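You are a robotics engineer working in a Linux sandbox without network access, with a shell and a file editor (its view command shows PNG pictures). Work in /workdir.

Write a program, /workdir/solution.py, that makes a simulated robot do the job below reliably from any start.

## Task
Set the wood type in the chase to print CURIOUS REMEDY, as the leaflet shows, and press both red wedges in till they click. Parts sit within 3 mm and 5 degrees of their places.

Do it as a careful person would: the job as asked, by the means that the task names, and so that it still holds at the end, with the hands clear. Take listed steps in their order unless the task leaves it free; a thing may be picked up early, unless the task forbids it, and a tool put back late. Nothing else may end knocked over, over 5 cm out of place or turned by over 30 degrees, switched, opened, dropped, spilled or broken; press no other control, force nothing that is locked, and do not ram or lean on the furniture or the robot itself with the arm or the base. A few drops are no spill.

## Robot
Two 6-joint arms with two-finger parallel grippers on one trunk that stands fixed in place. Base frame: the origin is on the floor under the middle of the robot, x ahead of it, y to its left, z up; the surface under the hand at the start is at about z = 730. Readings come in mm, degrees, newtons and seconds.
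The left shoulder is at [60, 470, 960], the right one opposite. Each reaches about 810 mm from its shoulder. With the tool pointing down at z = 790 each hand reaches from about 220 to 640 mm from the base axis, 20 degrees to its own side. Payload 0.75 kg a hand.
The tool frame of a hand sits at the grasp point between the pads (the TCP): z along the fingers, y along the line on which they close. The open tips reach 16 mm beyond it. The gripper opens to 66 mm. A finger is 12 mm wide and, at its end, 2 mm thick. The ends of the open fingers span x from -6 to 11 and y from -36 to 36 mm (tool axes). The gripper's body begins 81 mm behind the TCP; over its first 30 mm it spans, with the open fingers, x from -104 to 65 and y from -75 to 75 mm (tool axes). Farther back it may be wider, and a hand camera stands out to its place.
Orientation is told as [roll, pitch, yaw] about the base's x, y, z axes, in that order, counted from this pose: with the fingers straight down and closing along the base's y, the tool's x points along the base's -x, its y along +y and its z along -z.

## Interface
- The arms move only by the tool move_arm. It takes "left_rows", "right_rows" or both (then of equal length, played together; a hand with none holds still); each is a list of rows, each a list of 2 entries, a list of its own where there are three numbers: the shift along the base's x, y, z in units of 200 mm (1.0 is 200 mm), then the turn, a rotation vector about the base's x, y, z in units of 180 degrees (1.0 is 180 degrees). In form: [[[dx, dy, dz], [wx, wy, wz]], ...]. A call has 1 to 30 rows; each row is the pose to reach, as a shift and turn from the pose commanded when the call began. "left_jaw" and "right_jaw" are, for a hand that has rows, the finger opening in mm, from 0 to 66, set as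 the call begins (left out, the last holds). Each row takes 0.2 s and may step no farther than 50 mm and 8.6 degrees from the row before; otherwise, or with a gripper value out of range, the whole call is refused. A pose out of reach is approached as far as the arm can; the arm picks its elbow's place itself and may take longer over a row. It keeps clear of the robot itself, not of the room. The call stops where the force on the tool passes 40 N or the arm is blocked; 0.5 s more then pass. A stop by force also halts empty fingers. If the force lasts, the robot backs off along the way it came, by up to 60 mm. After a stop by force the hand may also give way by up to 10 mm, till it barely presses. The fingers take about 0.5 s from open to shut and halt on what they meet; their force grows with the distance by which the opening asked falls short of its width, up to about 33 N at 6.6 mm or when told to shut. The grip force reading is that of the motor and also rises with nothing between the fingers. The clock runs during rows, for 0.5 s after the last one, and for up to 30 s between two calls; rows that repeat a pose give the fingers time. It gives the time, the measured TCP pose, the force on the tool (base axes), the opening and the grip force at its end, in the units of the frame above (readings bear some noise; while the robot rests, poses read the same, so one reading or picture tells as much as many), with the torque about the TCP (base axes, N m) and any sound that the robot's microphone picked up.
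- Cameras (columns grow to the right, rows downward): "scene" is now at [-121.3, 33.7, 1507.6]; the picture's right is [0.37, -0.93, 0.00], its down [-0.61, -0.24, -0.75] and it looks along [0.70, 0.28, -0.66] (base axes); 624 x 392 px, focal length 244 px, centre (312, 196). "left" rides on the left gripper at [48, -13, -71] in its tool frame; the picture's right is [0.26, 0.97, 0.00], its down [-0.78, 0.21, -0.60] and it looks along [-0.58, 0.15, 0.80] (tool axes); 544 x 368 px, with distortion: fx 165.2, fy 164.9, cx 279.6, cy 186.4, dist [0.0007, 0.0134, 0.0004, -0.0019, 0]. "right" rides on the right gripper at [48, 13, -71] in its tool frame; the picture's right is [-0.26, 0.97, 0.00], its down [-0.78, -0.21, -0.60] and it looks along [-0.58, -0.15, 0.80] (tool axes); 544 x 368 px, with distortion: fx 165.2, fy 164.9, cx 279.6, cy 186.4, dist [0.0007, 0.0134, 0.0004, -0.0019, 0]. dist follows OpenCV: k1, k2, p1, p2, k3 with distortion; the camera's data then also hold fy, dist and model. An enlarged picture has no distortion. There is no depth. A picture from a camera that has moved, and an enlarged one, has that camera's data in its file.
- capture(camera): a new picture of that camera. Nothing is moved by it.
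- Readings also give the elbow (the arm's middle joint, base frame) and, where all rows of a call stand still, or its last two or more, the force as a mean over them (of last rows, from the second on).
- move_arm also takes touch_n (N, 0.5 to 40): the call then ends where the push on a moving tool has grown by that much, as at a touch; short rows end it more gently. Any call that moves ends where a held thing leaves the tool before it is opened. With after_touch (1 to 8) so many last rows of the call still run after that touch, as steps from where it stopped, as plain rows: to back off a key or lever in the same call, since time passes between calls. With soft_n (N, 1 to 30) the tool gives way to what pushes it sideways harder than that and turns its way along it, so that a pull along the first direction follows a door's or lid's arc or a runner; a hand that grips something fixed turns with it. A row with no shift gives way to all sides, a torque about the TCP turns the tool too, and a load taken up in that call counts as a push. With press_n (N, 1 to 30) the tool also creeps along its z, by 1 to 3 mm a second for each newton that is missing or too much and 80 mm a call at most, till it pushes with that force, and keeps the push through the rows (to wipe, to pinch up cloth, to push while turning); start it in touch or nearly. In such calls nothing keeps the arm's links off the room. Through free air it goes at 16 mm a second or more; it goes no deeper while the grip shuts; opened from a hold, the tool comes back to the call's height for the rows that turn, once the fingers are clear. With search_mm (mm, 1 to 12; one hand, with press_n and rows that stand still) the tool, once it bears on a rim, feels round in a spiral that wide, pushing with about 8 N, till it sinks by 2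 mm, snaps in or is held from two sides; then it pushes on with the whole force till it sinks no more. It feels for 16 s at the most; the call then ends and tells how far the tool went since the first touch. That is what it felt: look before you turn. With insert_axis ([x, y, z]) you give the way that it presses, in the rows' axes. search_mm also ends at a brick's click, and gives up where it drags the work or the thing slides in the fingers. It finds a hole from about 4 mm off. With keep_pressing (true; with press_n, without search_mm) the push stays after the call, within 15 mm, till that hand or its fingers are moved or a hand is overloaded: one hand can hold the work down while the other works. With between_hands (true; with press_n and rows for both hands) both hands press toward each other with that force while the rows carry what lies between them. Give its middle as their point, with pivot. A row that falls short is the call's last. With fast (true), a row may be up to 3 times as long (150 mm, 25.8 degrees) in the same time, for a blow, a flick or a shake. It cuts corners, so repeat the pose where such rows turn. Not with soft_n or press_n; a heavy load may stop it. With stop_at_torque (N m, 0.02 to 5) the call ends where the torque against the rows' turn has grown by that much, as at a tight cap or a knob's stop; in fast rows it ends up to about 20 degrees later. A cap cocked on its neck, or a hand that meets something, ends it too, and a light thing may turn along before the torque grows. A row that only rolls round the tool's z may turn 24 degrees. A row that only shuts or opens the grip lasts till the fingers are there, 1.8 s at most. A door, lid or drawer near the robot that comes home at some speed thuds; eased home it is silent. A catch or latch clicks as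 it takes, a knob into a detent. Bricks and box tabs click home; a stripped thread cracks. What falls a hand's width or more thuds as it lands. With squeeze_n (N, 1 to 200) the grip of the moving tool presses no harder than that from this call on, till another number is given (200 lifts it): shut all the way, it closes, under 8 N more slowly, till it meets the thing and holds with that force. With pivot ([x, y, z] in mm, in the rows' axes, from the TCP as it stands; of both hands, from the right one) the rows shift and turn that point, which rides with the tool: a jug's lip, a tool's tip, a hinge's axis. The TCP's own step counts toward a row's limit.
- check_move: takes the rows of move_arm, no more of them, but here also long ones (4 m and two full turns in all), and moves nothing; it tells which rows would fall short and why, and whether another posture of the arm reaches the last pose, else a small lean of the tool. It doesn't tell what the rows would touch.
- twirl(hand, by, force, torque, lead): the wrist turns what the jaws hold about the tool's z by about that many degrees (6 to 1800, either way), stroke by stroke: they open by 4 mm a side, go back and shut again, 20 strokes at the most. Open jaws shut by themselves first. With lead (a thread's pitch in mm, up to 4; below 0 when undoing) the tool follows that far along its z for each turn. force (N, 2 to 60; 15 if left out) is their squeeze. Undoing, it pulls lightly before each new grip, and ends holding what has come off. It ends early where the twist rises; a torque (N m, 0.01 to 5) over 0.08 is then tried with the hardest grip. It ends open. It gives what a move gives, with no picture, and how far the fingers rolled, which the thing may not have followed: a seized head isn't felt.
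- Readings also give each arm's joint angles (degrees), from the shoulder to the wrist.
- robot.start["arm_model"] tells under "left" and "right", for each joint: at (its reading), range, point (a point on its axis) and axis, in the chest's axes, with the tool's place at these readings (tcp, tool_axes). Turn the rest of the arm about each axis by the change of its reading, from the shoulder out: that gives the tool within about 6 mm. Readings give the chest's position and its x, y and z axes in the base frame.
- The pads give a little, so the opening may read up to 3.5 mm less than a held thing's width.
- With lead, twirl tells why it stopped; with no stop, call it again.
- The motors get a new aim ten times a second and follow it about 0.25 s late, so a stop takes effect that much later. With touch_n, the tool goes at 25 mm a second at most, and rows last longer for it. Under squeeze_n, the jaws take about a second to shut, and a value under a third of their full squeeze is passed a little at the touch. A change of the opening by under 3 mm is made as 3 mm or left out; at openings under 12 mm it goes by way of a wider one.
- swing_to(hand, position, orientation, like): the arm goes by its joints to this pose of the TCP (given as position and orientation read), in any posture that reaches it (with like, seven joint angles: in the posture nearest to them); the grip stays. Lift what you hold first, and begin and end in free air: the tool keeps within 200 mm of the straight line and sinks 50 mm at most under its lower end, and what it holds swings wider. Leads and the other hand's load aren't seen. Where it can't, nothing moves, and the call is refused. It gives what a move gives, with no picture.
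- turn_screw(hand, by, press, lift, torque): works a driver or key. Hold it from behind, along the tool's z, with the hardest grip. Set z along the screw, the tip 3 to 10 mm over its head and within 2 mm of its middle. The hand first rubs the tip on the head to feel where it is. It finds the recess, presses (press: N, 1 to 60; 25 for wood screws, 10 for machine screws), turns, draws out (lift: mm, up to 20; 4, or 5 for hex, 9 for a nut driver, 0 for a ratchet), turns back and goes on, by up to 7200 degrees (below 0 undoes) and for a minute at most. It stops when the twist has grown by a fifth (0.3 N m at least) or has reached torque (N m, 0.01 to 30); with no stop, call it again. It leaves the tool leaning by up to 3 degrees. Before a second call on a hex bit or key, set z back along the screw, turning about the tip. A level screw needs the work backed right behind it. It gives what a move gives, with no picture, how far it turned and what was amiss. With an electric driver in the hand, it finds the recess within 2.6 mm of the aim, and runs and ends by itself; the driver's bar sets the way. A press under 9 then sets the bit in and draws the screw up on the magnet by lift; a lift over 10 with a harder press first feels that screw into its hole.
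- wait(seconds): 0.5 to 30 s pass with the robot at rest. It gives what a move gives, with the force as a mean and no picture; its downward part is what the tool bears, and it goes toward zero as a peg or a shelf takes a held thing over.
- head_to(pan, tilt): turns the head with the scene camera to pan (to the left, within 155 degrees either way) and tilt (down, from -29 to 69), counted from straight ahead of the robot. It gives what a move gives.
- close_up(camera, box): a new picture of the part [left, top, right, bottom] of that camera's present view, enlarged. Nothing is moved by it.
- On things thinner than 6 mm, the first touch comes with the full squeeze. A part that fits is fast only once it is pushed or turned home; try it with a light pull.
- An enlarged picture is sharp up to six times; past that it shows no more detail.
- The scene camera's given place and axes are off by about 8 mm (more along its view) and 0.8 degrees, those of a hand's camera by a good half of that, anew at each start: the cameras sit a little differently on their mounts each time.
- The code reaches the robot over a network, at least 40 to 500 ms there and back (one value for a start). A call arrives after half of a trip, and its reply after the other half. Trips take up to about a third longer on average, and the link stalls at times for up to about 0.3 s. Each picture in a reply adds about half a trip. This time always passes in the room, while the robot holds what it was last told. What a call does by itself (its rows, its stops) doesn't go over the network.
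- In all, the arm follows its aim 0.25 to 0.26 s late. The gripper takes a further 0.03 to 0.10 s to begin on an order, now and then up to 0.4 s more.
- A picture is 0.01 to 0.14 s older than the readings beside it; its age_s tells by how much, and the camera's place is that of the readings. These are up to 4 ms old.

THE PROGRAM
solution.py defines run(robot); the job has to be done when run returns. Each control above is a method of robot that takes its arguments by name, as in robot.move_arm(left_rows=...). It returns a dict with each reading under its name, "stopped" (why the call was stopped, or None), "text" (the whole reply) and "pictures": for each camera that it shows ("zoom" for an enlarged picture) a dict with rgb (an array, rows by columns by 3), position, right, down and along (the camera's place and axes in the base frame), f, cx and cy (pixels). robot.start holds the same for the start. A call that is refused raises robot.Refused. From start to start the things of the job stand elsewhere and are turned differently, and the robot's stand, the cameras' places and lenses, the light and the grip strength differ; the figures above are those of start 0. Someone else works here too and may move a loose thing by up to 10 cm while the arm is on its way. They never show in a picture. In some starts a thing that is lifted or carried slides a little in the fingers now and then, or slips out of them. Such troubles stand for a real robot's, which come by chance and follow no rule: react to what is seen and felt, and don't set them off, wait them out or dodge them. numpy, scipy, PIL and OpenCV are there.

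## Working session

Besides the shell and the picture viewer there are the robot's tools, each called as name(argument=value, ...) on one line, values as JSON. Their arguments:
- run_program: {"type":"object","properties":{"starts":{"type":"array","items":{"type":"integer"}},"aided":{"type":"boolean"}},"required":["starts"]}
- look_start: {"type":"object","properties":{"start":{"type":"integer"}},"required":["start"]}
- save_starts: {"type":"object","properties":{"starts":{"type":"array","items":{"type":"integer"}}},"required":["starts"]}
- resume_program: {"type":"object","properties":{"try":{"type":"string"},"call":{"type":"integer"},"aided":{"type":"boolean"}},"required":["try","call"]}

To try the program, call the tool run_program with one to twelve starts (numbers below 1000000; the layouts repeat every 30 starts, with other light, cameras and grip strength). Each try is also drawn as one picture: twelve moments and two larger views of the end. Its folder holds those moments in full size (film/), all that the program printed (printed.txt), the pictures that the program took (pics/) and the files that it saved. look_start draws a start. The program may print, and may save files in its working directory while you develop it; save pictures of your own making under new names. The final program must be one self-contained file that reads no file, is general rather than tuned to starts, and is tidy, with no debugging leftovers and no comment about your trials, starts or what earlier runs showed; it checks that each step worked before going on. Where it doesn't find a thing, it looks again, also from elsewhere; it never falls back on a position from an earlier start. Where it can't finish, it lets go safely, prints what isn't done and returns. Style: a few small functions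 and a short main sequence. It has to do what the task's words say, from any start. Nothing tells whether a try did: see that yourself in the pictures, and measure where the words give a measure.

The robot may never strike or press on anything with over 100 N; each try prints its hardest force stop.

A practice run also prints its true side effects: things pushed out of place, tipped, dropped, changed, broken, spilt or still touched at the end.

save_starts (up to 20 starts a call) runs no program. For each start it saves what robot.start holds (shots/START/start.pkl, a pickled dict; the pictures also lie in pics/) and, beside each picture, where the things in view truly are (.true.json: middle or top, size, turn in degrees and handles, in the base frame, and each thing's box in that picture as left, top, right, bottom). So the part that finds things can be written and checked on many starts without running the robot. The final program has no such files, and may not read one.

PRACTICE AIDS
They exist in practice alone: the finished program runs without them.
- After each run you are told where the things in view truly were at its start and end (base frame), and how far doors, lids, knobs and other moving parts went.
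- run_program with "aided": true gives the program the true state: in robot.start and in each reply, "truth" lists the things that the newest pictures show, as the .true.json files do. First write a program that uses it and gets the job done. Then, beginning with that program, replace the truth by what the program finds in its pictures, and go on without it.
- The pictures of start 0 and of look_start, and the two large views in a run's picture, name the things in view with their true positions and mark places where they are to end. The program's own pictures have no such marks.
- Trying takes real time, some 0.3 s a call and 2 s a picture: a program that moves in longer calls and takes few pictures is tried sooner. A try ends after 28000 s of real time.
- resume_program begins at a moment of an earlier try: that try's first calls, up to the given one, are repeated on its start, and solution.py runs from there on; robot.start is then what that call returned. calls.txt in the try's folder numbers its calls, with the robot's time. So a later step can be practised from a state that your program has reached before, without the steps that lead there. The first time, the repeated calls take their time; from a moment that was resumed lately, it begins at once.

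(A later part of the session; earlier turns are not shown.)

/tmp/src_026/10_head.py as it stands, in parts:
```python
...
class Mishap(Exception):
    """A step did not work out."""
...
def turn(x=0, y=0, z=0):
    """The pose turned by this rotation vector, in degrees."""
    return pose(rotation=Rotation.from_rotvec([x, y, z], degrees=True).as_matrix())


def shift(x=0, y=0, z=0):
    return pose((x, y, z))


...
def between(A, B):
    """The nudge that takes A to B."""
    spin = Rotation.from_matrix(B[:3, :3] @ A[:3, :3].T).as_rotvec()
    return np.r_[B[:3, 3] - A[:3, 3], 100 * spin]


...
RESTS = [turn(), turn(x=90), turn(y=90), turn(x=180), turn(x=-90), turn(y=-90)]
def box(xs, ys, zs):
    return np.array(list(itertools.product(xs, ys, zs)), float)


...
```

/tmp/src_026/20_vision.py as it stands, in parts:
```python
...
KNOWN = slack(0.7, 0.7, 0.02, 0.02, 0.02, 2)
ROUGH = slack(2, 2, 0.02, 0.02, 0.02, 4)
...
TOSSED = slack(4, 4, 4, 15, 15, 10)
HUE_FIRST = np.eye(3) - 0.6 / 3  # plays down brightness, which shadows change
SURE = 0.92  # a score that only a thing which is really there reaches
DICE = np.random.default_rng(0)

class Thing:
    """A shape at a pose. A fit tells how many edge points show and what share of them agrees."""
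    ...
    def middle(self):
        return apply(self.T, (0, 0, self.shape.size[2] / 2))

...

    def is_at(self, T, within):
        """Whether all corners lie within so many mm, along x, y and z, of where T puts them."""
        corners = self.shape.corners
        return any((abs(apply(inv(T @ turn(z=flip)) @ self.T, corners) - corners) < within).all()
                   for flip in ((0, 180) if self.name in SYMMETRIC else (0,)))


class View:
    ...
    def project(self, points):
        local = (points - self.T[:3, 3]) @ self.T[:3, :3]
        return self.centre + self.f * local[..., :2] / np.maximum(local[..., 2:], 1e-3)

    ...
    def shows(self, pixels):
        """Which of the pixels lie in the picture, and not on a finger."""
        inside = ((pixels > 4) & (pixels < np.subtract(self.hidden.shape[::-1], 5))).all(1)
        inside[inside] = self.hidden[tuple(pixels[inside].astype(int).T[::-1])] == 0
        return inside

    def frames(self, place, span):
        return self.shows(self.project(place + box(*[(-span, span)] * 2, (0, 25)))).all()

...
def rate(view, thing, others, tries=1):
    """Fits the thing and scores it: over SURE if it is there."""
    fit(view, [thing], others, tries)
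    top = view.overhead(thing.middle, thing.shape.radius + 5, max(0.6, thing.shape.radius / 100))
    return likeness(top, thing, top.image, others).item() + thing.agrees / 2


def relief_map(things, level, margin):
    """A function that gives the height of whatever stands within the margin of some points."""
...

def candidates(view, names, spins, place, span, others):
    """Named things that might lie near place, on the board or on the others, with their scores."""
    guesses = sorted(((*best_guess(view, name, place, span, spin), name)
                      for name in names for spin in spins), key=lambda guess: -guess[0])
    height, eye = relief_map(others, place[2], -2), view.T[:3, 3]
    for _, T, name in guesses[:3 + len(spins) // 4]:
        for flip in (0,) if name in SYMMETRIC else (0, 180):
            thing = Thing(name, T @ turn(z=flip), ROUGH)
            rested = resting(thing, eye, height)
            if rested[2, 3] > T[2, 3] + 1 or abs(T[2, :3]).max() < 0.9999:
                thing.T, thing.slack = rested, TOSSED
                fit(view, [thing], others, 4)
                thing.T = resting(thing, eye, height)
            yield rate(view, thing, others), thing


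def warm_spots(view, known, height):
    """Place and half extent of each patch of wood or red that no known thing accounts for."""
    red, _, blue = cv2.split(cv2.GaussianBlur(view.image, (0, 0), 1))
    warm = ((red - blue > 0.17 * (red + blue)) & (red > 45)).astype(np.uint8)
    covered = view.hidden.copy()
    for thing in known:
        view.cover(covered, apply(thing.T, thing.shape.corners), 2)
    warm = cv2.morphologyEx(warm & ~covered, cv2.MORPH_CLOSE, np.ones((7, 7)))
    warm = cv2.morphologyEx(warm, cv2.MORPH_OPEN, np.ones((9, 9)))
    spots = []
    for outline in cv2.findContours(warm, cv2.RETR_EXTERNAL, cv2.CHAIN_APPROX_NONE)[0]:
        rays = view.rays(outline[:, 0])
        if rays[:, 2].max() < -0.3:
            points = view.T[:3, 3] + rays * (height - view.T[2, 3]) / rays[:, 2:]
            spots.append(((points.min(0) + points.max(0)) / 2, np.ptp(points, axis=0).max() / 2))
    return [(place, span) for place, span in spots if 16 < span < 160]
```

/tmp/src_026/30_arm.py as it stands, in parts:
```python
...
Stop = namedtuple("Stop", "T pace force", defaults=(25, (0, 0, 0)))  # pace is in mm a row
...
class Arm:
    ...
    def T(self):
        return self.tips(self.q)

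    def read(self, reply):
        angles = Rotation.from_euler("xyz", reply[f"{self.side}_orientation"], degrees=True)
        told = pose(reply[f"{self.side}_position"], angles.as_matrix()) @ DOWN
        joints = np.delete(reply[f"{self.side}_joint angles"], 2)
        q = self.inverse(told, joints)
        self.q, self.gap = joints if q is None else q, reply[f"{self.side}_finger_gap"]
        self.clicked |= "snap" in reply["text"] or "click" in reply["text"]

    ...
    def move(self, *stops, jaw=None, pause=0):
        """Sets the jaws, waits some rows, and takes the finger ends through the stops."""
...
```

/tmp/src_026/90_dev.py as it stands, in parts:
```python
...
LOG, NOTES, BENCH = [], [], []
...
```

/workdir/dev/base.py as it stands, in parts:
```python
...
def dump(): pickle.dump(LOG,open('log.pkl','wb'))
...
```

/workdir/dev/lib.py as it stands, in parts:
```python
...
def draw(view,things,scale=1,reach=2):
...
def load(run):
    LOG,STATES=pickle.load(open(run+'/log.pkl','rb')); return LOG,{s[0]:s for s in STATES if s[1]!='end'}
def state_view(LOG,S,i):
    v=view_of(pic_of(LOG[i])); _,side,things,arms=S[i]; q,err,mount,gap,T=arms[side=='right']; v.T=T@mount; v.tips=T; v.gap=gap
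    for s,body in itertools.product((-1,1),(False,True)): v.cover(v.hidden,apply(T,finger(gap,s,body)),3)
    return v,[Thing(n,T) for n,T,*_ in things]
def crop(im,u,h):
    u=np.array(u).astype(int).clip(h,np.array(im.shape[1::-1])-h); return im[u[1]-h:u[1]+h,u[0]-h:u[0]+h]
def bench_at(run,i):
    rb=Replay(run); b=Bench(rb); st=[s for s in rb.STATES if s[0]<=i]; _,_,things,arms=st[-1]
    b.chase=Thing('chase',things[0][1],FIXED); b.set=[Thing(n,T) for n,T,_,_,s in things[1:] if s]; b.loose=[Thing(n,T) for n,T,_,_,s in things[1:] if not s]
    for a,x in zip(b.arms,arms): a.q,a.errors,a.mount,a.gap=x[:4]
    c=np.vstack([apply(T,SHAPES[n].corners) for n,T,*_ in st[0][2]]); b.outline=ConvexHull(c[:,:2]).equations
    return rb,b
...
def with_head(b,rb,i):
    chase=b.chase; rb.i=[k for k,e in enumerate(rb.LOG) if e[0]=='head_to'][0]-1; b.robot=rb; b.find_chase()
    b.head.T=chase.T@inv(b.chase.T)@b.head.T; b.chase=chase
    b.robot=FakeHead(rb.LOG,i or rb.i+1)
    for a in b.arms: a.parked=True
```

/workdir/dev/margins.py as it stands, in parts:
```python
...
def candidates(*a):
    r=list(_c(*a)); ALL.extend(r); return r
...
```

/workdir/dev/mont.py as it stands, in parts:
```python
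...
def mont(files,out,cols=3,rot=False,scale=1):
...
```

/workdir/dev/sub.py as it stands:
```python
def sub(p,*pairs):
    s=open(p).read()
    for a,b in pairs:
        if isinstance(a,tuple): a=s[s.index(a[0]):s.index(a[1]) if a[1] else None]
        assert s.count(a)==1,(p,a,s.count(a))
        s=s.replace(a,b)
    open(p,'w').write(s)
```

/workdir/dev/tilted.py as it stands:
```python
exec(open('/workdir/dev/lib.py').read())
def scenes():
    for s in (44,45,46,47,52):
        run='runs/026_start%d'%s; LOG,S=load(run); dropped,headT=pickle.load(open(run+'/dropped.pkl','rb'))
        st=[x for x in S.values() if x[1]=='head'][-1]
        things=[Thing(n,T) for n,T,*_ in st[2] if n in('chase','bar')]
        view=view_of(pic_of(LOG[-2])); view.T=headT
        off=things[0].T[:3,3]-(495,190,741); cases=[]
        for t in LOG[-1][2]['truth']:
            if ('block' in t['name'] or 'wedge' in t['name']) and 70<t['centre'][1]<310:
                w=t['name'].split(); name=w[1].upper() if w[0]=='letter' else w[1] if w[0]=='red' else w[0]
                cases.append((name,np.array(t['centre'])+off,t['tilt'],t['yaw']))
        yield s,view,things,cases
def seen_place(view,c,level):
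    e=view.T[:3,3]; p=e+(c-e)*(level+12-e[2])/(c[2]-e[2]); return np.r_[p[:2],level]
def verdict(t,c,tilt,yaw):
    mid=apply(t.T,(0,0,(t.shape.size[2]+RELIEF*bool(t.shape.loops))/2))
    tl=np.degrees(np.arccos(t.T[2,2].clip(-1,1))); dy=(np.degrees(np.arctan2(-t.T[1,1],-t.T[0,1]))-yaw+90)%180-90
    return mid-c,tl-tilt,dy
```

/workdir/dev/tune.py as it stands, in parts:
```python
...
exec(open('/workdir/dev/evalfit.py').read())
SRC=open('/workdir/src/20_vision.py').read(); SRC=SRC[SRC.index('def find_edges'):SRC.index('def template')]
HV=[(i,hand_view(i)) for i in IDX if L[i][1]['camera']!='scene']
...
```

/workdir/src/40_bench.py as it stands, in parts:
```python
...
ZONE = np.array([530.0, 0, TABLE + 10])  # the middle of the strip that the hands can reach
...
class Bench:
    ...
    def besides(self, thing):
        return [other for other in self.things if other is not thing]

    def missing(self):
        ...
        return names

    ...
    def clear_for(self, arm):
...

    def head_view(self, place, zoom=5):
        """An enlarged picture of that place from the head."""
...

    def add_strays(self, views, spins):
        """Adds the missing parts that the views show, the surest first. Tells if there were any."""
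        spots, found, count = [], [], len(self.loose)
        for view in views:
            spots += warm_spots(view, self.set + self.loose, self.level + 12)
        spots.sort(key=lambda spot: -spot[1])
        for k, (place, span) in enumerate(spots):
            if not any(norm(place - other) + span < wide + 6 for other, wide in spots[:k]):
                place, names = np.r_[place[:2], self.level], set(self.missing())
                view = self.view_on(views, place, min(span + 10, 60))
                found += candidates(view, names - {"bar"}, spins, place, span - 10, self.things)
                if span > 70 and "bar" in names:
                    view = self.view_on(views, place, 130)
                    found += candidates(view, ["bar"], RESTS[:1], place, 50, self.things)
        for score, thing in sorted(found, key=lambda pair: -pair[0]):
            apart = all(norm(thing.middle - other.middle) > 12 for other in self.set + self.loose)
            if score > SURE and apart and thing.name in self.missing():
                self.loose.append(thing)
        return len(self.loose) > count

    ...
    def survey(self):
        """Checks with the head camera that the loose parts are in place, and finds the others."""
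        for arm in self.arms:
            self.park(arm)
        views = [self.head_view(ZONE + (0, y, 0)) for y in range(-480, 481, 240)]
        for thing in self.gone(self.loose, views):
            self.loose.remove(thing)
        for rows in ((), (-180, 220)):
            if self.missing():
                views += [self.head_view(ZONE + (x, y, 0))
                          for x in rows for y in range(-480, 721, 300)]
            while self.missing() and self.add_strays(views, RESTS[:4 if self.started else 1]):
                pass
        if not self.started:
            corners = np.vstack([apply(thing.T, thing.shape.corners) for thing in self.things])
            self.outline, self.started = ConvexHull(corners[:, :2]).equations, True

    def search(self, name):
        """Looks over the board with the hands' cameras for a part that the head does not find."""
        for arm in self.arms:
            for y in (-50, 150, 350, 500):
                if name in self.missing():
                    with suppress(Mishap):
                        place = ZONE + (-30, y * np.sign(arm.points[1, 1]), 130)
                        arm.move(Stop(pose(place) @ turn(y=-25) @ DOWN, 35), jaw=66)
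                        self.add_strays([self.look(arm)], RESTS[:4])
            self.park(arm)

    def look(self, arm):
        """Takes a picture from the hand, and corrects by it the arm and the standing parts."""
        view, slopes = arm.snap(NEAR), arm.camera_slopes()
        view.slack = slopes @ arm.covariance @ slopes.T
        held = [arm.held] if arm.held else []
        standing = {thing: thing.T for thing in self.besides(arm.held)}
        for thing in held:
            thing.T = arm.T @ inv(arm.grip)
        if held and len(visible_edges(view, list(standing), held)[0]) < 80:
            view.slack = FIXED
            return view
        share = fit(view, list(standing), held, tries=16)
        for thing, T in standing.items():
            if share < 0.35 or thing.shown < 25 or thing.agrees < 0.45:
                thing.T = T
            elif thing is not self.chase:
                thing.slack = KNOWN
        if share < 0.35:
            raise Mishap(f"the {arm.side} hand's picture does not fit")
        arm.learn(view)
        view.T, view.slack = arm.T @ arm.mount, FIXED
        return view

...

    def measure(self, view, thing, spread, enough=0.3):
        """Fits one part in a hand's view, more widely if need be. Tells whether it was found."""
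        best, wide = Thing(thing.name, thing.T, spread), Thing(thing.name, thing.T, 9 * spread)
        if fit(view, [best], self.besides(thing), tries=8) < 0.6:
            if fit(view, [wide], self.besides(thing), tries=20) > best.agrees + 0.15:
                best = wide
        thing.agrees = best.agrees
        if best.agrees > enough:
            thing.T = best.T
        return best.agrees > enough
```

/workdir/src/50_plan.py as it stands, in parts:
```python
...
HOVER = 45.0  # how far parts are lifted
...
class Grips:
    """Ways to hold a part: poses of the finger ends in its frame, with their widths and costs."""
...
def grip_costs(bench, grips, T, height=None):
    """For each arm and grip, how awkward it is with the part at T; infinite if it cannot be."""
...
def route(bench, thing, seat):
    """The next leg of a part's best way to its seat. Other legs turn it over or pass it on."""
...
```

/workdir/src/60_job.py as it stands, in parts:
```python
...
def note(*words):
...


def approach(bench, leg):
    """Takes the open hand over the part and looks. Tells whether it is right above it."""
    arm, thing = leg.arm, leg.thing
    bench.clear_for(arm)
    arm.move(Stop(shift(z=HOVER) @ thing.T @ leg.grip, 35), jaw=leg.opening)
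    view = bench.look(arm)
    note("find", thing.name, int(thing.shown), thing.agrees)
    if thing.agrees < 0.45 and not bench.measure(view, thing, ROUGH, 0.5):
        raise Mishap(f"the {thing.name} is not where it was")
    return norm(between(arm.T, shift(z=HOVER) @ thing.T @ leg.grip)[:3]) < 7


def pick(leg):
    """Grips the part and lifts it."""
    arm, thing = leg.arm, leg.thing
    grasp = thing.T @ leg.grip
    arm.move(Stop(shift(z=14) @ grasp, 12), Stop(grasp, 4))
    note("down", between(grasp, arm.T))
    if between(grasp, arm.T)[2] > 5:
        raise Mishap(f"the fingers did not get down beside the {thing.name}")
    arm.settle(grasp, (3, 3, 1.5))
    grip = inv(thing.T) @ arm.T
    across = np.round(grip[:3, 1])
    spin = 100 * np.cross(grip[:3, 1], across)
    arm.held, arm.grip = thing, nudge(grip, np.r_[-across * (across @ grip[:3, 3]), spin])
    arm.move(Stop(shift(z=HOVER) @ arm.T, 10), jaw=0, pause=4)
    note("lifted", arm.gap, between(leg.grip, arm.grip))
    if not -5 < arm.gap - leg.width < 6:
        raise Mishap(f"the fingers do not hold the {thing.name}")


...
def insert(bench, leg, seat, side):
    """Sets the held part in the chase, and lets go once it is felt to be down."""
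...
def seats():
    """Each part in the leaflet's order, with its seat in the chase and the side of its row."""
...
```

View /tmp/m.png

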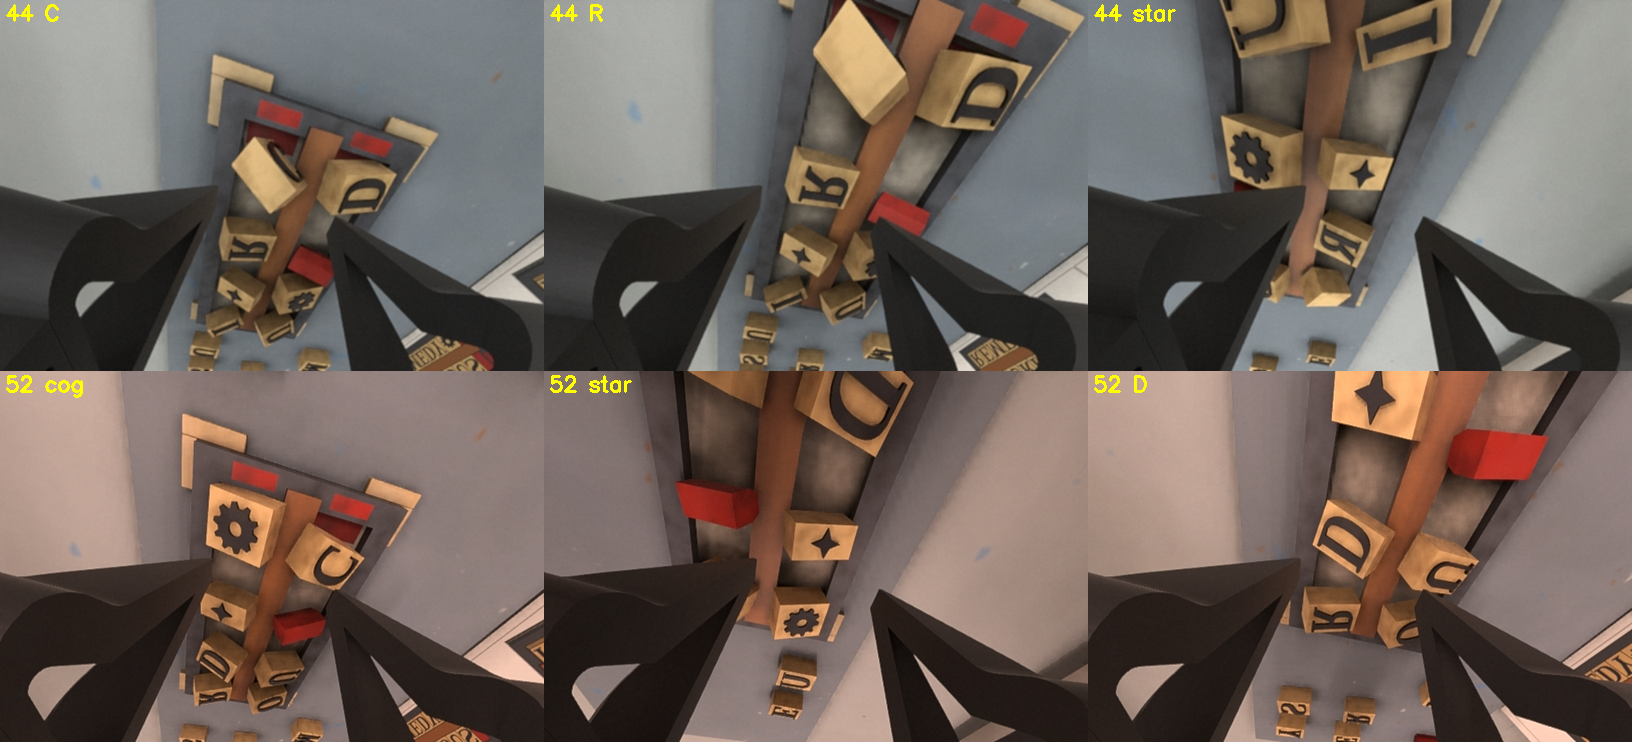

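```bash
cd /workdir && cat >> dev/tilted.py <<'EOF'
def hand_views(s):
    run='runs/026_start%d'%s; LOG,S=load(run); dropped,headT=pickle.load(open(run+'/dropped.pkl','rb'))
    return [state_view(LOG,S,i)[0] for i in [i for i in sorted(S) if S[i][1]=='left'][-len(dropped):]]
def best_hand_view(views,c):
    ok=[v for v in views if v.shows(v.project(c+box((-20,20),(-20,20),(-8,10)))).mean()>0.85]
    return min(ok,key=lambda v:norm(v.T[:3,3]-c)) if ok else None
EOF
cat > /tmp/a2.py <<'EOF'
exec(open('/workdir/dev/tilted.py').read())
K=float(sys.argv[1]); out=[]
def hues(image): return (np.log(image + 20) @ (np.eye(3)-K/3)).astype(np.float32)
for s,head,things,cases in scenes():
    views=hand_views(s)
    for name,c,tilt,yaw in cases:
        view=best_hand_view(views,c)
        if view is None: print(s,name,'no view'); continue
        spins=RESTS[:4]+[turn(23*np.cos(a),23*np.sin(a))@r for r in RESTS[:4] for a in np.arange(4)*np.pi/2]
        t0=time.time(); cs=sorted(candidates(view,[name],spins,seen_place(view,c,things[0].T[2,3]),10,things),key=lambda p:-p[0])
        d,dt,dy=verdict(cs[0][1],c,tilt,yaw)
        good=[i for i,(sc,t) in enumerate(cs) if norm(verdict(t,c,tilt,yaw)[0])<5 and abs(verdict(t,c,tilt,yaw)[1])<9]
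        print(s,name,'%.0f'%tilt,'best %.2f %.2f'%(cs[0][0],cs[0][1].agrees),d.round(0),'%.0f %.0f'%(dt,dy),'good',good[:2],['%.2f'%cs[i][0] for i in good[:1]],'%.0fs'%(time.time()-t0),flush=True)
        out.append((s,name,c,tilt,yaw,[(sc,t.T,t.agrees) for sc,t in cs]))
pickle.dump(out,open('/tmp/h%s.pkl'%sys.argv[1],'wb'))
EOF
export OMP_NUM_THREADS=1 OPENBLAS_NUM_THREADS=1
(timeout 560 python3 /tmp/a2.py 0.6 > /tmp/h06.txt 2>&1 &) ; timeout 560 python3 /tmp/a2.py 0.85 > /tmp/h09.txt 2>&1; sleep 5; paste /tmp/h06.txt /tmp/h09.txt | expand -t 80
```

```text
44 star 28 best 0.90 0.45 [ 0. -1.  2.] 0 -0 good [0, 1] ['0.90'] 6s            44 star 28 best 0.90 0.45 [ 0. -1.  2.] 0 -0 good [0, 1] ['0.90'] 5s
44 C 87 best 0.93 0.50 [-1.  0.  2.] 7 -19 good [0, 9] ['0.93'] 7s              44 C 87 best 1.00 0.47 [-9. -2.  4.] -24 75 good [11, 12] ['0.85'] 7s
44 I 19 best 0.74 0.32 [1. 4. 2.] 2 -7 good [0, 2] ['0.74'] 5s                  44 I 19 best 1.05 0.70 [0. 0. 0.] 0 -0 good [0, 1] ['1.05'] 5s
44 U 27 best 1.18 0.74 [1. 0. 1.] -0 1 good [0, 2] ['1.18'] 7s                  44 U 27 best 1.18 0.74 [1. 0. 1.] -0 1 good [0, 1] ['1.18'] 7s
44 R 18 best 1.18 0.76 [ 1. -0.  1.] -0 -0 good [0, 1] ['1.18'] 7s              44 R 18 best 1.21 0.74 [ 1. -0.  1.] 0 -1 good [0, 1] ['1.21'] 7s
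44 D 21 best 1.13 0.71 [ 1. -0.  2.] -0 -1 good [0, 1] ['1.13'] 7s              44 D 21 best 1.15 0.71 [ 1. -0.  2.] -0 -1 good [0, 1] ['1.15'] 7s
44 cog 22 best 1.12 0.66 [ 0. -0.  2.] -1 0 good [0, 1] ['1.12'] 7s             44 cog 22 best 1.16 0.65 [ 0. -0.  2.] -1 0 good [0, 1] ['1.16'] 7s
45 star 90 best 1.07 0.80 [0. 4. 5.] -1 -76 good [] [] 5s                       45 star 90 best 1.15 0.72 [-0.  4.  7.] -5 18 good [] [] 6s
45 C 21 best 1.08 0.74 [2. 1. 1.] -1 -1 good [0, 6] ['1.08'] 7s                 45 C 21 best 1.15 0.74 [2. 1. 1.] -1 -1 good [0, 11] ['1.15'] 8s
45 U 90 best 0.75 0.35 [ 5. -0.  6.] -5 4 good [4, 6] ['0.71'] 8s               45 U 90 best 0.93 0.50 [5. 5. 6.] -4 1 good [2, 3] ['0.84'] 8s
45 R 67 best 0.85 0.60 [ 6. -6. -0.] 13 -0 good [3, 4] ['0.82'] 8s              45 R 67 best 0.98 0.69 [ 2. -2. -1.] 21 -1 good [2, 4] ['0.88'] 8s
45 E 90 best 1.18 0.77 [0. 3. 5.] 1 51 good [] [] 8s                            45 E 90 best 1.18 0.87 [-1. -2.  4.] -16 -61 good [] [] 8s
45 D 90 best 1.04 0.85 [-1.  4.  6.] 0 0 good [] [] 9s                          45 D 90 best 1.23 0.86 [-1.  4.  6.] 0 0 good [6] ['0.98'] 8s
45 cog 24 best 1.16 0.67 [0. 0. 1.] -0 -0 good [0, 1] ['1.16'] 8s               45 cog 24 best 1.17 0.67 [0. 0. 1.] -0 -0 good [0, 1] ['1.17'] 8s
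46 star 90 best 0.86 0.45 [10. -4.  4.] -1 88 good [7] ['0.36'] 7s              46 star 90 best 1.08 0.54 [ 5.  2. -2.] 3 -12 good [6, 7] ['0.81'] 7s
46 C 90 best 0.61 0.50 [4. 3. 6.] 1 -1 good [5, 9] ['0.46'] 9s                  46 C 90 best 0.68 0.50 [4. 3. 6.] 1 -1 good [6, 9] ['0.57'] 9s
46 I 90 best 0.87 0.53 [ 2. -1. 11.] -12 69 good [] [] 6s                       46 I 90 best 0.95 0.56 [-0.  1.  6.] 1 -41 good [] [] 6s
46 U 35 best 0.72 0.25 [ 2. -2. -2.] -3 31 good [0] ['0.72'] 9s                 46 U 35 best 0.64 0.16 [-9.  7.  9.] 34 -88 good [] [] 8s
46 R 90 best 0.89 0.48 [-6. -2.  8.] -4 -5 good [4, 5] ['0.86'] 9s              46 R 90 best 0.97 0.35 [-8. -1.  8.] -7 -86 good [1, 4] ['0.93'] 8s
46 E 23 best 0.96 0.61 [-2. -1. -0.] -2 -2 good [0, 1] ['0.96'] 8s              46 E 23 best 0.90 0.61 [-2. -1. -0.] -2 -2 good [0, 1] ['0.90'] 8s
46 D 90 best 1.06 0.67 [-3. -1.  3.] -21 -0 good [2, 4] ['0.98'] 9s             46 D 90 best 1.05 0.69 [-1. -0.  0.] -1 -35 good [0, 13] ['1.05'] 8s
47 star 90 best 1.00 0.55 [-9. -4.  9.] -20 -88 good [5] ['0.84'] 6s            47 star 90 best 1.23 0.82 [-1. -0.  6.] -3 -7 good [5] ['0.99'] 6s
47 C 26 best 1.06 0.76 [-0. -0.  0.] -1 1 good [0, 1] ['1.06'] 8s               47 C 26 best 1.10 0.76 [-0. -0.  0.] -1 1 good [0, 1] ['1.10'] 8s
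47 U 25 best 1.18 0.79 [-1. -0.  1.] -1 1 good [0, 11] ['1.18'] 9s              47 U 25 best 1.22 0.79 [-1. -0.  1.] -1 1 good [0, 1] ['1.22'] 9s
47 I 90 best 1.11 0.80 [-2. -1.  7.] -0 -82 good [1, 2] ['1.02'] 6s             47 I 90 best 1.22 0.85 [ 1. -6.  6.] 0 -83 good [3, 4] ['1.11'] 6s
47 O 27 best 0.92 0.55 [-0. -1.  0.] -0 1 good [0, 1] ['0.92'] 7s               47 O 27 best 0.98 0.50 [-2.  2. -5.] -5 4 good [1, 2] ['0.97'] 7s
47 U 0 best 1.28 0.91 [-2. -0.  1.] 0 1 good [0, 1] ['1.28'] 8s                 47 U 0 best 1.26 0.90 [-2. -0.  1.] 1 1 good [0, 1] ['1.26'] 8s
47 D 90 best 0.91 0.53 [-1.  4.  4.] -2 -1 good [3, 4] ['0.84'] 9s              47 D 90 best 0.91 0.38 [ 0. -6.  3.] -21 86 good [8, 9] ['0.74'] 8s
52 star 22 best 0.92 0.54 [-0. -0.  1.] -0 -0 good [0, 1] ['0.92'] 6s           52 star 22 best 0.98 0.54 [-0. -0.  1.] -1 -0 good [0, 1] ['0.98'] 6s
52 C 24 best 1.12 0.71 [ 0. -1.  0.] -0 -0 good [0, 13] ['1.12'] 8s             52 C 24 best 0.61 0.20 [6. 4. 4.] 64 22 good [] [] 8s
52 U 24 best 1.10 0.74 [-0. -0.  0.] -0 0 good [0, 5] ['1.10'] 8s               52 U 24 best 1.13 0.74 [-0. -0.  0.] -0 0 good [0, 4] ['1.13'] 8s
52 O 24 best 0.92 0.58 [ 0. -0. -0.] -1 -1 good [0, 1] ['0.92'] 7s              52 O 24 best 0.94 0.58 [ 0. -0. -0.] -1 -1 good [0, 1] ['0.94'] 7s
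52 R 20 best 1.24 0.82 [-1. -1.  0.] -1 0 good [0, 1] ['1.24'] 8s               52 R 20 best 1.24 0.81 [-1. -1.  0.] -1 0 good [0, 1] ['1.24'] 8s
52 D 25 best 1.08 0.66 [-1.  0. -1.] -1 -1 good [0, 1] ['1.08'] 8s              52 D 25 best 1.03 0.66 [-1.  0. -1.] -1 -1 good [0, 7] ['1.03'] 8s
52 cog 21 best 1.30 0.92 [ 0. -0.  1.] 0 -0 good [0, 1] ['1.30'] 7s             52 cog 21 best 1.32 0.92 [ 0. -0.  1.] 0 -0 good [0, 1] ['1.32'] 7s
```

```bash
cd /workdir && grep -n "MISHAP" runs/025_start45/notes.txt runs/025_start52/notes.txt | head -20; cat > /tmp/a3.py <<'EOF'
exec(open('/workdir/dev/tilted.py').read())
run,name,first=sys.argv[1],sys.argv[2],int(sys.argv[3])
LOG,S=load(run)
spins=RESTS[:4]+[turn(23*np.cos(a),23*np.sin(a))@r for r in RESTS[:4] for a in np.arange(4)*np.pi/2]
rb,b=bench_at(run,first+40); with_head(b,rb,first); print(b.missing())
def show(view,tag):
    for place,span in warm_spots(view,b.set+b.loose,b.level+12):
        place=np.r_[place[:2],b.level]
        if not view.frames(place,min(span+10,60)): print(tag,place.round(),'%.0f'%span,'not framed'); continue
        cs=sorted(candidates(view,[name],spins,place,span-10,b.things),key=lambda p:-p[0])
        print(tag,place.round(),'%.0f'%span,['%.2f %.2f r%d %.0f'%(sc,t.agrees,t.rest,np.degrees(np.arccos(abs(t.T[2,:3]).max().clip(-1,1)))) for sc,t in cs[:2]],cs[0][1].middle.round(),flush=True)
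for y in range(-480,481,240): show(b.head_view(ZONE+(0,y,0)),'head%d'%y)
for i in [i for i in sorted(S) if i>first][:6]:
    v,_=state_view(LOG,S,i); show(v,'hand%d'%i)
EOF
echo
```

```text
runs/025_start45/notes.txt:42:  74 MISHAP the fingers do not hold the R
runs/025_start45/notes.txt:156: 229 MISHAP the left arm was stopped: stopped in row 1 (left hand): the held thing left the tool; the commanded pose is now the measured one
runs/025_start45/notes.txt:163: 269 MISHAP no D was found within reach
runs/025_start45/notes.txt:169: 304 MISHAP no D was found within reach
runs/025_start45/notes.txt:175: 339 MISHAP no D was found within reach
runs/025_start45/notes.txt:181: 375 MISHAP no D was found within reach
runs/025_start45/notes.txt:187: 410 MISHAP no D was found within reach
runs/025_start52/notes.txt:18:  45 MISHAP the left arm was stopped: stopped in row 11 (left hand): the held thing left the tool; the commanded pose is now the measured one
runs/025_start52/notes.txt:37:  85 MISHAP no star was found within reach
runs/025_start52/notes.txt:55: 121 MISHAP no star was found within reach
runs/025_start52/notes.txt:73: 157 MISHAP no star was found within reach
runs/025_start52/notes.txt:91: 193 MISHAP no star was found within reach
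runs/025_start52/notes.txt:109: 229 MISHAP no star was found within reach
```

```bash
cd /workdir && export OMP_NUM_THREADS=1 OPENBLAS_NUM_THREADS=1
(timeout 560 python3 /tmp/a3.py runs/025_start45 D 229 > /tmp/o1.txt 2>&1 &) ; timeout 560 python3 /tmp/a3.py runs/025_start52 star 45 > /tmp/o2.txt 2>&1; sleep 20; cat /tmp/o1.txt /tmp/o2.txt
```

```text
['D']
head0 [431. 105. 741.] 17 ['0.46 0.18 r0 4', '0.44 0.07 r0 21'] [417. 106. 765.]
head0 [744. 124. 741.] 64 not framed
head0 [745. 288. 741.] 21 not framed
head240 [419. 323. 741.] 17 ['0.54 0.17 r0 25', '0.47 0.21 r5 25'] [410. 314. 770.]
head240 [431. 105. 741.] 17 ['0.46 0.18 r0 4', '0.45 0.07 r0 21'] [417. 106. 765.]
head240 [457. 242. 741.] 17 ['1.04 0.75 r0 18', '0.76 0.25 r1 25'] [460. 237. 763.]
head240 [748. 124. 741.] 65 not framed
head240 [749. 333. 741.] 65 not framed
head480 [419. 323. 741.] 17 ['0.55 0.17 r0 25', '0.47 0.21 r5 25'] [410. 314. 770.]
head480 [457. 242. 741.] 17 ['1.04 0.75 r0 18', '0.76 0.25 r1 25'] [460. 237. 763.]
head480 [753. 333. 741.] 65 not framed
hand252 [457. 249. 741.] 22 not framed
hand255 [526. 327. 741.] 25 not framed
hand258 [793. 278. 741.] 87 not framed
hand258 [534. 345. 741.] 17 not framed
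['star']
head0 [433. 107. 742.] 18 ['0.46 0.33 r0 25', '0.45 0.43 r3 24'] [419. 106. 762.]
head0 [538.  97. 742.] 17 ['0.50 0.08 r2 26', '0.47 0.12 r2 5'] [524.  94. 774.]
head0 [540. 160. 742.] 28 ['1.04 0.67 r0 26', '0.97 0.57 r0 26'] [530. 158. 766.]
head0 [725. 126. 742.] 62 not framed
head240 [419. 324. 742.] 17 ['0.46 0.11 r2 22', '0.45 0.12 r2 23'] [410. 322. 770.]
head240 [433. 107. 742.] 18 ['0.46 0.33 r0 25', '0.45 0.43 r3 24'] [419. 106. 762.]
head240 [538.  97. 742.] 17 ['0.50 0.08 r2 26', '0.47 0.12 r2 5'] [524.  94. 774.]
head240 [540. 160. 742.] 28 ['1.04 0.67 r0 26', '0.97 0.57 r0 26'] [530. 158. 766.]
head240 [728. 127. 742.] 63 not framed
head480 [419. 324. 742.] 17 ['0.46 0.11 r2 23', '0.46 0.14 r2 23'] [410. 322. 770.]
head480 [732. 310. 742.] 22 not framed
hand67 [539.  99. 742.] 17 ['0.58 0.23 r3 1', '0.56 0.15 r2 2'] [528.  97. 770.]
hand67 [534. 229. 742.] 113 ['0.78 0.26 r1 31', '0.77 0.25 r3 28'] [488. 131. 770.]
hand67 [461. 217. 742.] 102 not framed
hand70 [533. 243. 742.] 105 not framed
hand73 [782. 277. 742.] 85 not framed
hand73 [765. 155. 742.] 60 not framed
hand73 [534. 346. 742.] 18 not framed
hand79 [751. 166. 742.] 50 not framed
```

```bash
cd /workdir && cat > /tmp/e3.py <<'EOF'
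import sys; sys.path.insert(0,'/workdir/dev')
from sub import sub
sub('src/20_vision.py',
("""SURE = 0.92  # a score that only a thing which is really there reaches
""","""SURE, LIKELY = 0.92, 0.78  # scores of a thing that is there, and of one that is worth a look
"""),
("""def candidates(view, names, spins, place, span, others):
""",'''def tumbles():
    """Ways in which a fallen part may lie: level, or propped up toward some sides."""
    sides = DICE.uniform(0, np.pi) + np.arange(4) * np.pi / 2
    props = [turn(23 * np.cos(side), 23 * np.sin(side)) for side in sides]
    return RESTS[:4] + [prop @ rest for prop in props for rest in RESTS[:4]]


def candidates(view, names, spins, place, span, others):
'''),
("if 16 < span < 160]","if 13 < span < 160]"))
sub('src/40_bench.py',
("    def add_strays(self, views, spins):","    def add_strays(self, views, spins, enough=SURE):"),
("            if score > SURE and apart","            if score > enough and apart"),
("""            while self.missing() and self.add_strays(views, RESTS[:4 if self.started else 1]):
                pass
        if not self.started:
""","""            while self.missing() and self.add_strays(views, RESTS[:1]):
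                pass
        if self.started:
            self.add_strays(views, tumbles(), LIKELY)
        else:
"""),
("self.add_strays([self.look(arm)], RESTS[:4])","self.add_strays([self.look(arm)], tumbles())"),
("""    def look(self, arm):
""",'''    def find_again(self, view, thing):
        """Works out afresh how a part lies, near its place. Tells whether it is there."""
        others, eye = self.besides(thing), view.T[:3, 3]
        sight = thing.middle - eye
        place = eye + sight * (self.level + 12 - eye[2]) / sight[2] - (0, 0, 12)
        trial = Thing(thing.name, thing.T, np.maximum(ROUGH, thing.slack))
        found = [(rate(view, trial, others, 8), trial)]
        if thing.name != "bar":
            found += candidates(view, [thing.name], tumbles(), place, 10, others)
        score, best = max(found, key=lambda pair: pair[0])
        note("again", thing.name, found[0][0], score, best.agrees, int(best.rest), between(thing.T, best.T))
        if score > LIKELY:
            thing.T, thing.slack = best.T, KNOWN
        return score > LIKELY

    def look(self, arm):
'''))
EOF
python3 /tmp/e3.py; grep -h "find " runs/025_*/notes.txt runs/023_*/notes.txt | awk '$5<0.55' | head -50
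```

```text
  43 find star 86 0.00
  27 find bar 164 0.00
  97 find I 92 0.00
  46 find star 86 0.00
  48 find star 81 0.00
 267 find cog 123 0.00
  89 find I 99 0.00
```

```bash
cd /workdir && cat > /tmp/e4.py <<'EOF'
import sys; sys.path.insert(0,'/workdir/dev')
from sub import sub
sub('src/40_bench.py',
("""            apart = all(norm(thing.middle - other.middle) > 12 for other in self.set + self.loose)
            if score > enough and apart and thing.name in self.missing():
""","""            apart = thing.is_apart(self.set + self.loose)
            if score > enough and apart and thing.name in self.missing():
"""),
("""        found = [(rate(view, trial, others, 8), trial)]
        if thing.name != "bar":
            found += candidates(view, [thing.name], tumbles(), place, 10, others)
        score, best = max(found, key=lambda pair: pair[0])
""","""        found = [(rate(view, trial, others, 8), trial),
                 *candidates(view, [thing.name], tumbles(), place, 10, others)]
        score, best = max(((score * guess.is_apart(others), guess) for score, guess in found),
                          key=lambda pair: pair[0])
"""),
("def measure(self, view, thing, spread, enough=0.3):","def measure(self, view, thing, spread):"),
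("""        if best.agrees > enough:
            thing.T = best.T
        return best.agrees > enough
""","""        if best.agrees > 0.3:
            thing.T = best.T
        return best.agrees > 0.3
"""))
sub('src/20_vision.py',
("""    def is_at(self, T, within):
""","""    def is_apart(self, others):
        return all(norm(self.middle - other.middle) > 12 for other in others)

    def is_at(self, T, within):
"""))
sub('src/60_job.py',
(("    arm, thing = leg.arm, leg.thing\n    bench.clear_for(arm)","def pick(leg):"),
'''    arm, thing = leg.arm, leg.thing
    bench.clear_for(arm)
    arm.move(Stop(shift(z=HOVER) @ thing.T @ leg.grip, 35), jaw=leg.opening)
    doubtful, view = thing.slack is TOSSED or thing.rest, bench.look(arm)
    note("find", thing.name, int(thing.shown), thing.agrees)
    there = thing.agrees > 0.45
    if thing.name != "bar" and (doubtful or not there):
        there = bench.find_again(view, thing)
    if not there:
        raise Mishap(f"the {thing.name} is not where it was")
    miss = between(arm.T, shift(z=HOVER) @ thing.T @ leg.grip)
    return norm(miss[:3]) < 7 and norm(miss[3:]) < 25


'''))
EOF
python3 /tmp/e4.py; cat > /tmp/a4.py <<'EOF'
exec(open('/workdir/dev/tilted.py').read())
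import pickle
def seat_of(b,name):
    return [b.chase.T@s for n,s,_ in seats() if n==name][0]
def report(b,thing,tag):
    t0=time.time(); leg=route(b,thing,seat_of(b,thing.name))
    g=Grips(thing.name,{0,thing.rest}); h=relief_map(b.besides(thing),b.level,4)
    print(tag,thing.name,'rest',thing.rest,'tilt %.0f'%np.degrees(np.arccos(abs(thing.T[2,:3]).max().clip(-1,1))),'free grips',np.isfinite(grip_costs(b,g,thing.T,h)).sum(1),'of',np.isfinite(grip_costs(b,g,thing.T)).sum(1),leg and ('%.1f'%leg.cost,leg.last,(thing.T@leg.grip)[:3,2].round(2)),'%.0fs'%(time.time()-t0),flush=True)
for run,name,first in (('runs/025_start45','D',229),('runs/025_start52','star',45)):
    rb,b=bench_at(run,first+40); with_head(b,rb,first); b.started=True; t0=time.time(); b.survey(); print(b.missing(),'%.0fs'%(time.time()-t0))
    report(b,[t for t in b.loose if t.name==name][0],run[-7:])
H=pickle.load(open('/tmp/h0.6.pkl','rb'))
for s,head,things,cases in scenes():
    rb,b=bench_at('runs/026_start%d'%s,10**6)
    for s2,name,c,tilt,yaw,cs in H:
        if s2==s:
            ts=[Thing(name,T) for sc,T,ag in cs]; good=[t for t in ts if norm(verdict(t,c,tilt,yaw)[0])<6 and abs(verdict(t,c,tilt,yaw)[1])<9]
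            if good: b.loose.append(good[0]); report(b,good[0],s); b.loose.pop()
EOF
timeout 570 python3 /tmp/a4.py
```

```text
[] 4s
start45 D rest 0 tilt 17 free grips [0 0] of [425   0] None 1s
[] 201s
start52 star rest 0 tilt 26 free grips [168   0] of [333   0] ('4.6', np.False_, array([ 0.51, -0.03, -0.86])) 0s
44 star rest 0 tilt 28 free grips [211   0] of [353   4] ('4.7', np.False_, array([ 0.47,  0.01, -0.88])) 1s
44 C rest 4 tilt 24 free grips [320   0] of [463   0] ('7.8', np.False_, array([-0.25, -0.79, -0.55])) 2s
44 I rest 0 tilt 21 free grips [148  46] of [220  80] ('0.7', np.True_, array([-0.  ,  0.11, -0.99])) 0s
44 U rest 0 tilt 27 free grips [70  0] of [139   0] ('6.4', np.False_, array([ 0.07, -0.02, -1.  ])) 1s
44 R rest 0 tilt 18 free grips [224   0] of [414   0] ('4.5', np.False_, array([-0.31, -0.  , -0.95])) 1s
44 D rest 0 tilt 21 free grips [238   0] of [328   0] ('0.3', np.True_, array([-0.35,  0.  , -0.94])) 0s
44 cog rest 0 tilt 21 free grips [161   0] of [208   0] ('4.7', np.False_, array([-0.27, -0.2 , -0.94])) 1s
45 C rest 0 tilt 20 free grips [200   0] of [382   0] ('4.3', np.False_, array([ 0.34, -0.08, -0.94])) 1s
45 U rest 4 tilt 3 free grips [287   0] of [357   0] ('9.8', np.False_, array([-0.08, -0.05, -1.  ])) 2s
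45 R rest 2 tilt 21 free grips [463  48] of [559  57] ('5.3', np.False_, array([ 0.54,  0.53, -0.65])) 2s
45 E rest 1 tilt 10 free grips [530   0] of [710   0] ('4.6', np.False_, array([-0.4 , -0.82, -0.4 ])) 2s
45 cog rest 0 tilt 24 free grips [96  0] of [155   0] ('5.8', np.False_, array([ 0.02,  0.  , -1.  ])) 1s
46 star rest 1 tilt 26 free grips [187   0] of [384   0] ('11.5', np.False_, array([-0.36, -0.01, -0.93])) 2s
46 C rest 5 tilt 8 free grips [457   0] of [461   0] ('10.7', np.False_, array([ 0.14, -0.04, -0.99])) 2s
46 U rest 0 tilt 32 free grips [181   0] of [294   4] ('0.2', np.True_, array([ 0.06,  0.44, -0.89])) 0s
46 R rest 1 tilt 26 free grips [130   0] of [151   0] ('11.7', np.False_, array([-0.11, -0.01, -0.99])) 2s
46 E rest 0 tilt 21 free grips [201   2] of [369  26] ('4.7', np.False_, array([ 0.35, -0.08, -0.93])) 1s
46 D rest 1 tilt 8 free grips [264   0] of [480   0] ('9.6', np.False_, array([-0.14, -0.03, -0.99])) 2s
47 star rest 1 tilt 19 free grips [194   0] of [302   1] ('11.7', np.False_, array([-0.16, -0.03, -0.99])) 2s
47 C rest 0 tilt 25 free grips [159   0] of [225   0] ('4.7', np.False_, array([-0.26,  0.03, -0.96])) 1s
47 U rest 0 tilt 24 free grips [226   0] of [365   0] ('4.4', np.False_, array([ 0.41,  0.  , -0.91])) 1s
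47 I rest 1 tilt 1 free grips [45  0] of [560   0] ('9.0', np.False_, array([ 0.57,  0.29, -0.77])) 2s
47 O rest 0 tilt 27 free grips [174   0] of [347   0] ('4.6', np.False_, array([ 0.44, -0.09, -0.89])) 1s
47 U rest 0 tilt 0 free grips [102   0] of [452   0] ('0.4', np.True_, array([ 0.  , -0.01, -1.  ])) 0s
47 D rest 2 tilt 21 free grips [236   0] of [315   0] ('7.3', np.False_, array([-0.2 , -0.73, -0.65])) 2s
52 star rest 0 tilt 22 free grips [267   0] of [386   0] ('3.9', np.False_, array([ 0.28,  0.03, -0.96])) 1s
52 C rest 0 tilt 24 free grips [188   0] of [312   0] ('3.7', np.False_, array([-0.33, -0.03, -0.95])) 1s
52 U rest 0 tilt 24 free grips [136   0] of [171   0] ('5.0', np.False_, array([-0.06,  0.  , -1.  ])) 1s
52 O rest 0 tilt 23 free grips [87  0] of [151   0] ('5.4', np.False_, array([ 0.03,  0.  , -1.  ])) 1s
52 R rest 0 tilt 19 free grips [145   3] of [278   4] ('4.4', np.False_, array([-0.16, -0.01, -0.99])) 1s
52 D rest 0 tilt 24 free grips [195   0] of [359   3] ('4.5', np.False_, array([ 0.39, -0.1 , -0.91])) 1s
52 cog rest 0 tilt 21 free grips [200   0] of [353   0] ('3.7', np.False_, array([ 0.28, -0.  , -0.96])) 1s
```

```bash
cd /workdir && cat > /tmp/a5.py <<'EOF'
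exec(open('/workdir/dev/tilted.py').read())
def note(*w): pass
_c=candidates
def candidates(view,names,spins,place,span,others):
    t0=time.time(); r=list(_c(view,names,spins,place,span,others)); print('  cand',list(names),len(spins),place.round(),'%.0f'%span,'%.2f'%max([s for s,_ in r]+[0]),'%.1fs'%(time.time()-t0),flush=True); return r
ims=[]
for run,name,first in (('runs/025_start45','D',229),('runs/025_start52','star',45)):
    rb,b=bench_at(run,first+40); with_head(b,rb,first); b.started=True; t0=time.time(); b.survey(); print(b.missing(),'%.0fs'%(time.time()-t0))
    t=[t for t in b.loose if t.name==name][0]; v=b.head_view(t.middle); im=draw(v,[t]+b.set,3); ims.append(crop(im,3*v.project(t.middle),220))
    print(inv(b.chase.T)@t.T); pickle.dump(t.T,open('/tmp/T%s.pkl'%name,'wb'))
mont(ims,'/tmp/m.png',2)
EOF
timeout 570 python3 /tmp/a5.py
```

```text
  cand ['D'] 1 [753. 333. 741.] 55 0.36 0.8s
  cand ['D'] 1 [748. 124. 741.] 55 0.37 0.8s
  cand ['D'] 1 [419. 323. 741.] 7 0.44 0.7s
  cand ['D'] 1 [457. 242. 741.] 7 0.99 0.7s
  cand ['D'] 1 [431. 105. 741.] 7 0.46 0.7s
  cand ['D'] 1 [519. 326. 741.] 5 0.25 0.7s
  cand [] 20 [770. 337. 741.] 59 0.00 0.0s
  cand [] 20 [760. 127. 741.] 58 0.00 0.0s
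  cand [] 20 [753. 333. 741.] 55 0.00 0.0s
  cand [] 20 [748. 124. 741.] 55 0.00 0.0s
  cand [] 20 [1072.   78.  741.] 34 0.00 0.0s
  cand [] 20 [896. 414. 741.] 26 0.00 0.0s
  cand [] 20 [917. 313. 741.] 23 0.00 0.0s
  cand [] 20 [897. 181. 741.] 22 0.00 0.0s
  cand [] 20 [1090.  195.  741.] 19 0.00 0.0s
  cand [] 20 [419. 323. 741.] 7 0.00 0.0s
  cand [] 20 [431. 105. 741.] 7 0.00 0.0s
  cand [] 20 [916. 463. 741.] 6 0.00 0.0s
  cand [] 20 [519. 326. 741.] 5 0.00 0.0s
  cand [] 20 [990. 344. 741.] 4 0.00 0.0s
[] 5s
[[  0.96   0.01   0.29 -28.58]
 [ -0.01   1.     0.02  20.75]
 [ -0.29  -0.02   0.96   8.27]
 [  0.     0.     0.     1.  ]]
  cand ['star'] 1 [728. 127. 742.] 53 0.36 0.4s
  cand ['star'] 1 [540. 160. 742.] 18 0.79 0.4s
  cand ['star'] 1 [732. 310. 742.] 12 0.34 0.2s
  cand ['star'] 1 [433. 107. 742.] 8 0.36 0.3s
  cand ['star'] 1 [419. 324. 742.] 7 0.35 0.3s
  cand ['star'] 1 [538.  97. 742.] 7 0.46 0.3s
  cand ['star'] 1 [458. 313. 742.] 4 0.35 0.3s
  cand ['star'] 1 [770. 341. 742.] 60 0.48 0.3s
  cand ['star'] 1 [762. 130. 742.] 58 0.31 0.4s
  cand ['star'] 1 [728. 127. 742.] 53 0.36 0.4s
  cand ['star'] 1 [906. 432. 742.] 40 0.36 0.3s
  cand ['star'] 1 [912. 303. 742.] 38 0.31 0.3s
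  cand ['star'] 1 [761. 177. 742.] 33 0.33 0.3s
  cand ['star'] 1 [763.  73. 742.] 32 0.36 0.3s
  cand ['star'] 1 [902. 173. 742.] 30 0.25 0.3s
  cand ['star'] 1 [903. 187. 742.] 28 0.26 0.3s
  cand ['star'] 1 [539. 160. 742.] 19 0.78 0.4s
  cand ['star'] 1 [433. 107. 742.] 8 0.36 0.4s
  cand ['star'] 1 [419. 324. 742.] 7 0.35 0.4s
  cand ['star'] 1 [538.  97. 742.] 7 0.47 0.4s
  cand ['star'] 1 [989. 437. 742.] 4 0.18 0.2s
  cand ['star'] 1 [458. 313. 742.] 4 0.34 0.4s
  cand ['star'] 1 [991. 349. 742.] 4 0.14 0.2s
  cand ['star'] 1 [992. 316. 742.] 4 0.18 0.2s
  cand ['star'] 1 [989. 405. 742.] 4 0.20 0.2s
  cand ['star'] 1 [988. 471. 742.] 4 0.22 0.2s
  cand ['star'] 1 [519. 332. 742.] 3 0.34 0.4s
  cand ['star'] 20 [770. 341. 742.] 60 0.62 15.0s
  cand ['star'] 20 [762. 130. 742.] 58 0.63 14.1s
  cand ['star'] 20 [728. 127. 742.] 53 0.59 13.2s
  cand ['star'] 20 [1116.  357.  742.] 45 0.64 11.7s
  cand ['star'] 20 [1117.  224.  742.] 43 0.70 11.8s
  cand ['star'] 20 [906. 432. 742.] 40 0.69 11.6s
  cand ['star'] 20 [912. 303. 742.] 38 0.61 10.4s
  cand ['star'] 20 [761. 177. 742.] 33 0.61 10.3s
  cand ['star'] 20 [763.  73. 742.] 32 0.54 9.9s
  cand ['star'] 20 [1101.  531.  742.] 32 0.74 10.0s
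  cand ['star'] 20 [902. 173. 742.] 30 0.60 9.6s
  cand ['star'] 20 [903. 187. 742.] 28 0.63 9.3s
  cand ['star'] 20 [539. 160. 742.] 19 1.01 8.4s
  cand ['star'] 20 [433. 107. 742.] 8 0.44 7.0s
  cand ['star'] 20 [419. 324. 742.] 7 0.42 7.0s
  cand ['star'] 20 [538.  97. 742.] 7 0.55 7.0s
  cand ['star'] 20 [989. 437. 742.] 4 0.57 5.8s
  cand ['star'] 20 [458. 313. 742.] 4 0.62 6.7s
  cand ['star'] 20 [991. 349. 742.] 4 0.62 6.2s
  cand ['star'] 20 [992. 316. 742.] 4 0.57 6.0s
  cand ['star'] 20 [989. 405. 742.] 4 0.56 6.3s
  cand ['star'] 20 [988. 471. 742.] 4 0.63 6.7s
  cand ['star'] 20 [519. 332. 742.] 3 0.59 6.7s
[] 220s
[[  0.87   0.25  -0.43  43.04]
 [ -0.27   0.96   0.02 -62.74]
 [  0.42   0.1    0.9   14.57]
 [  0.     0.     0.     1.  ]]
```

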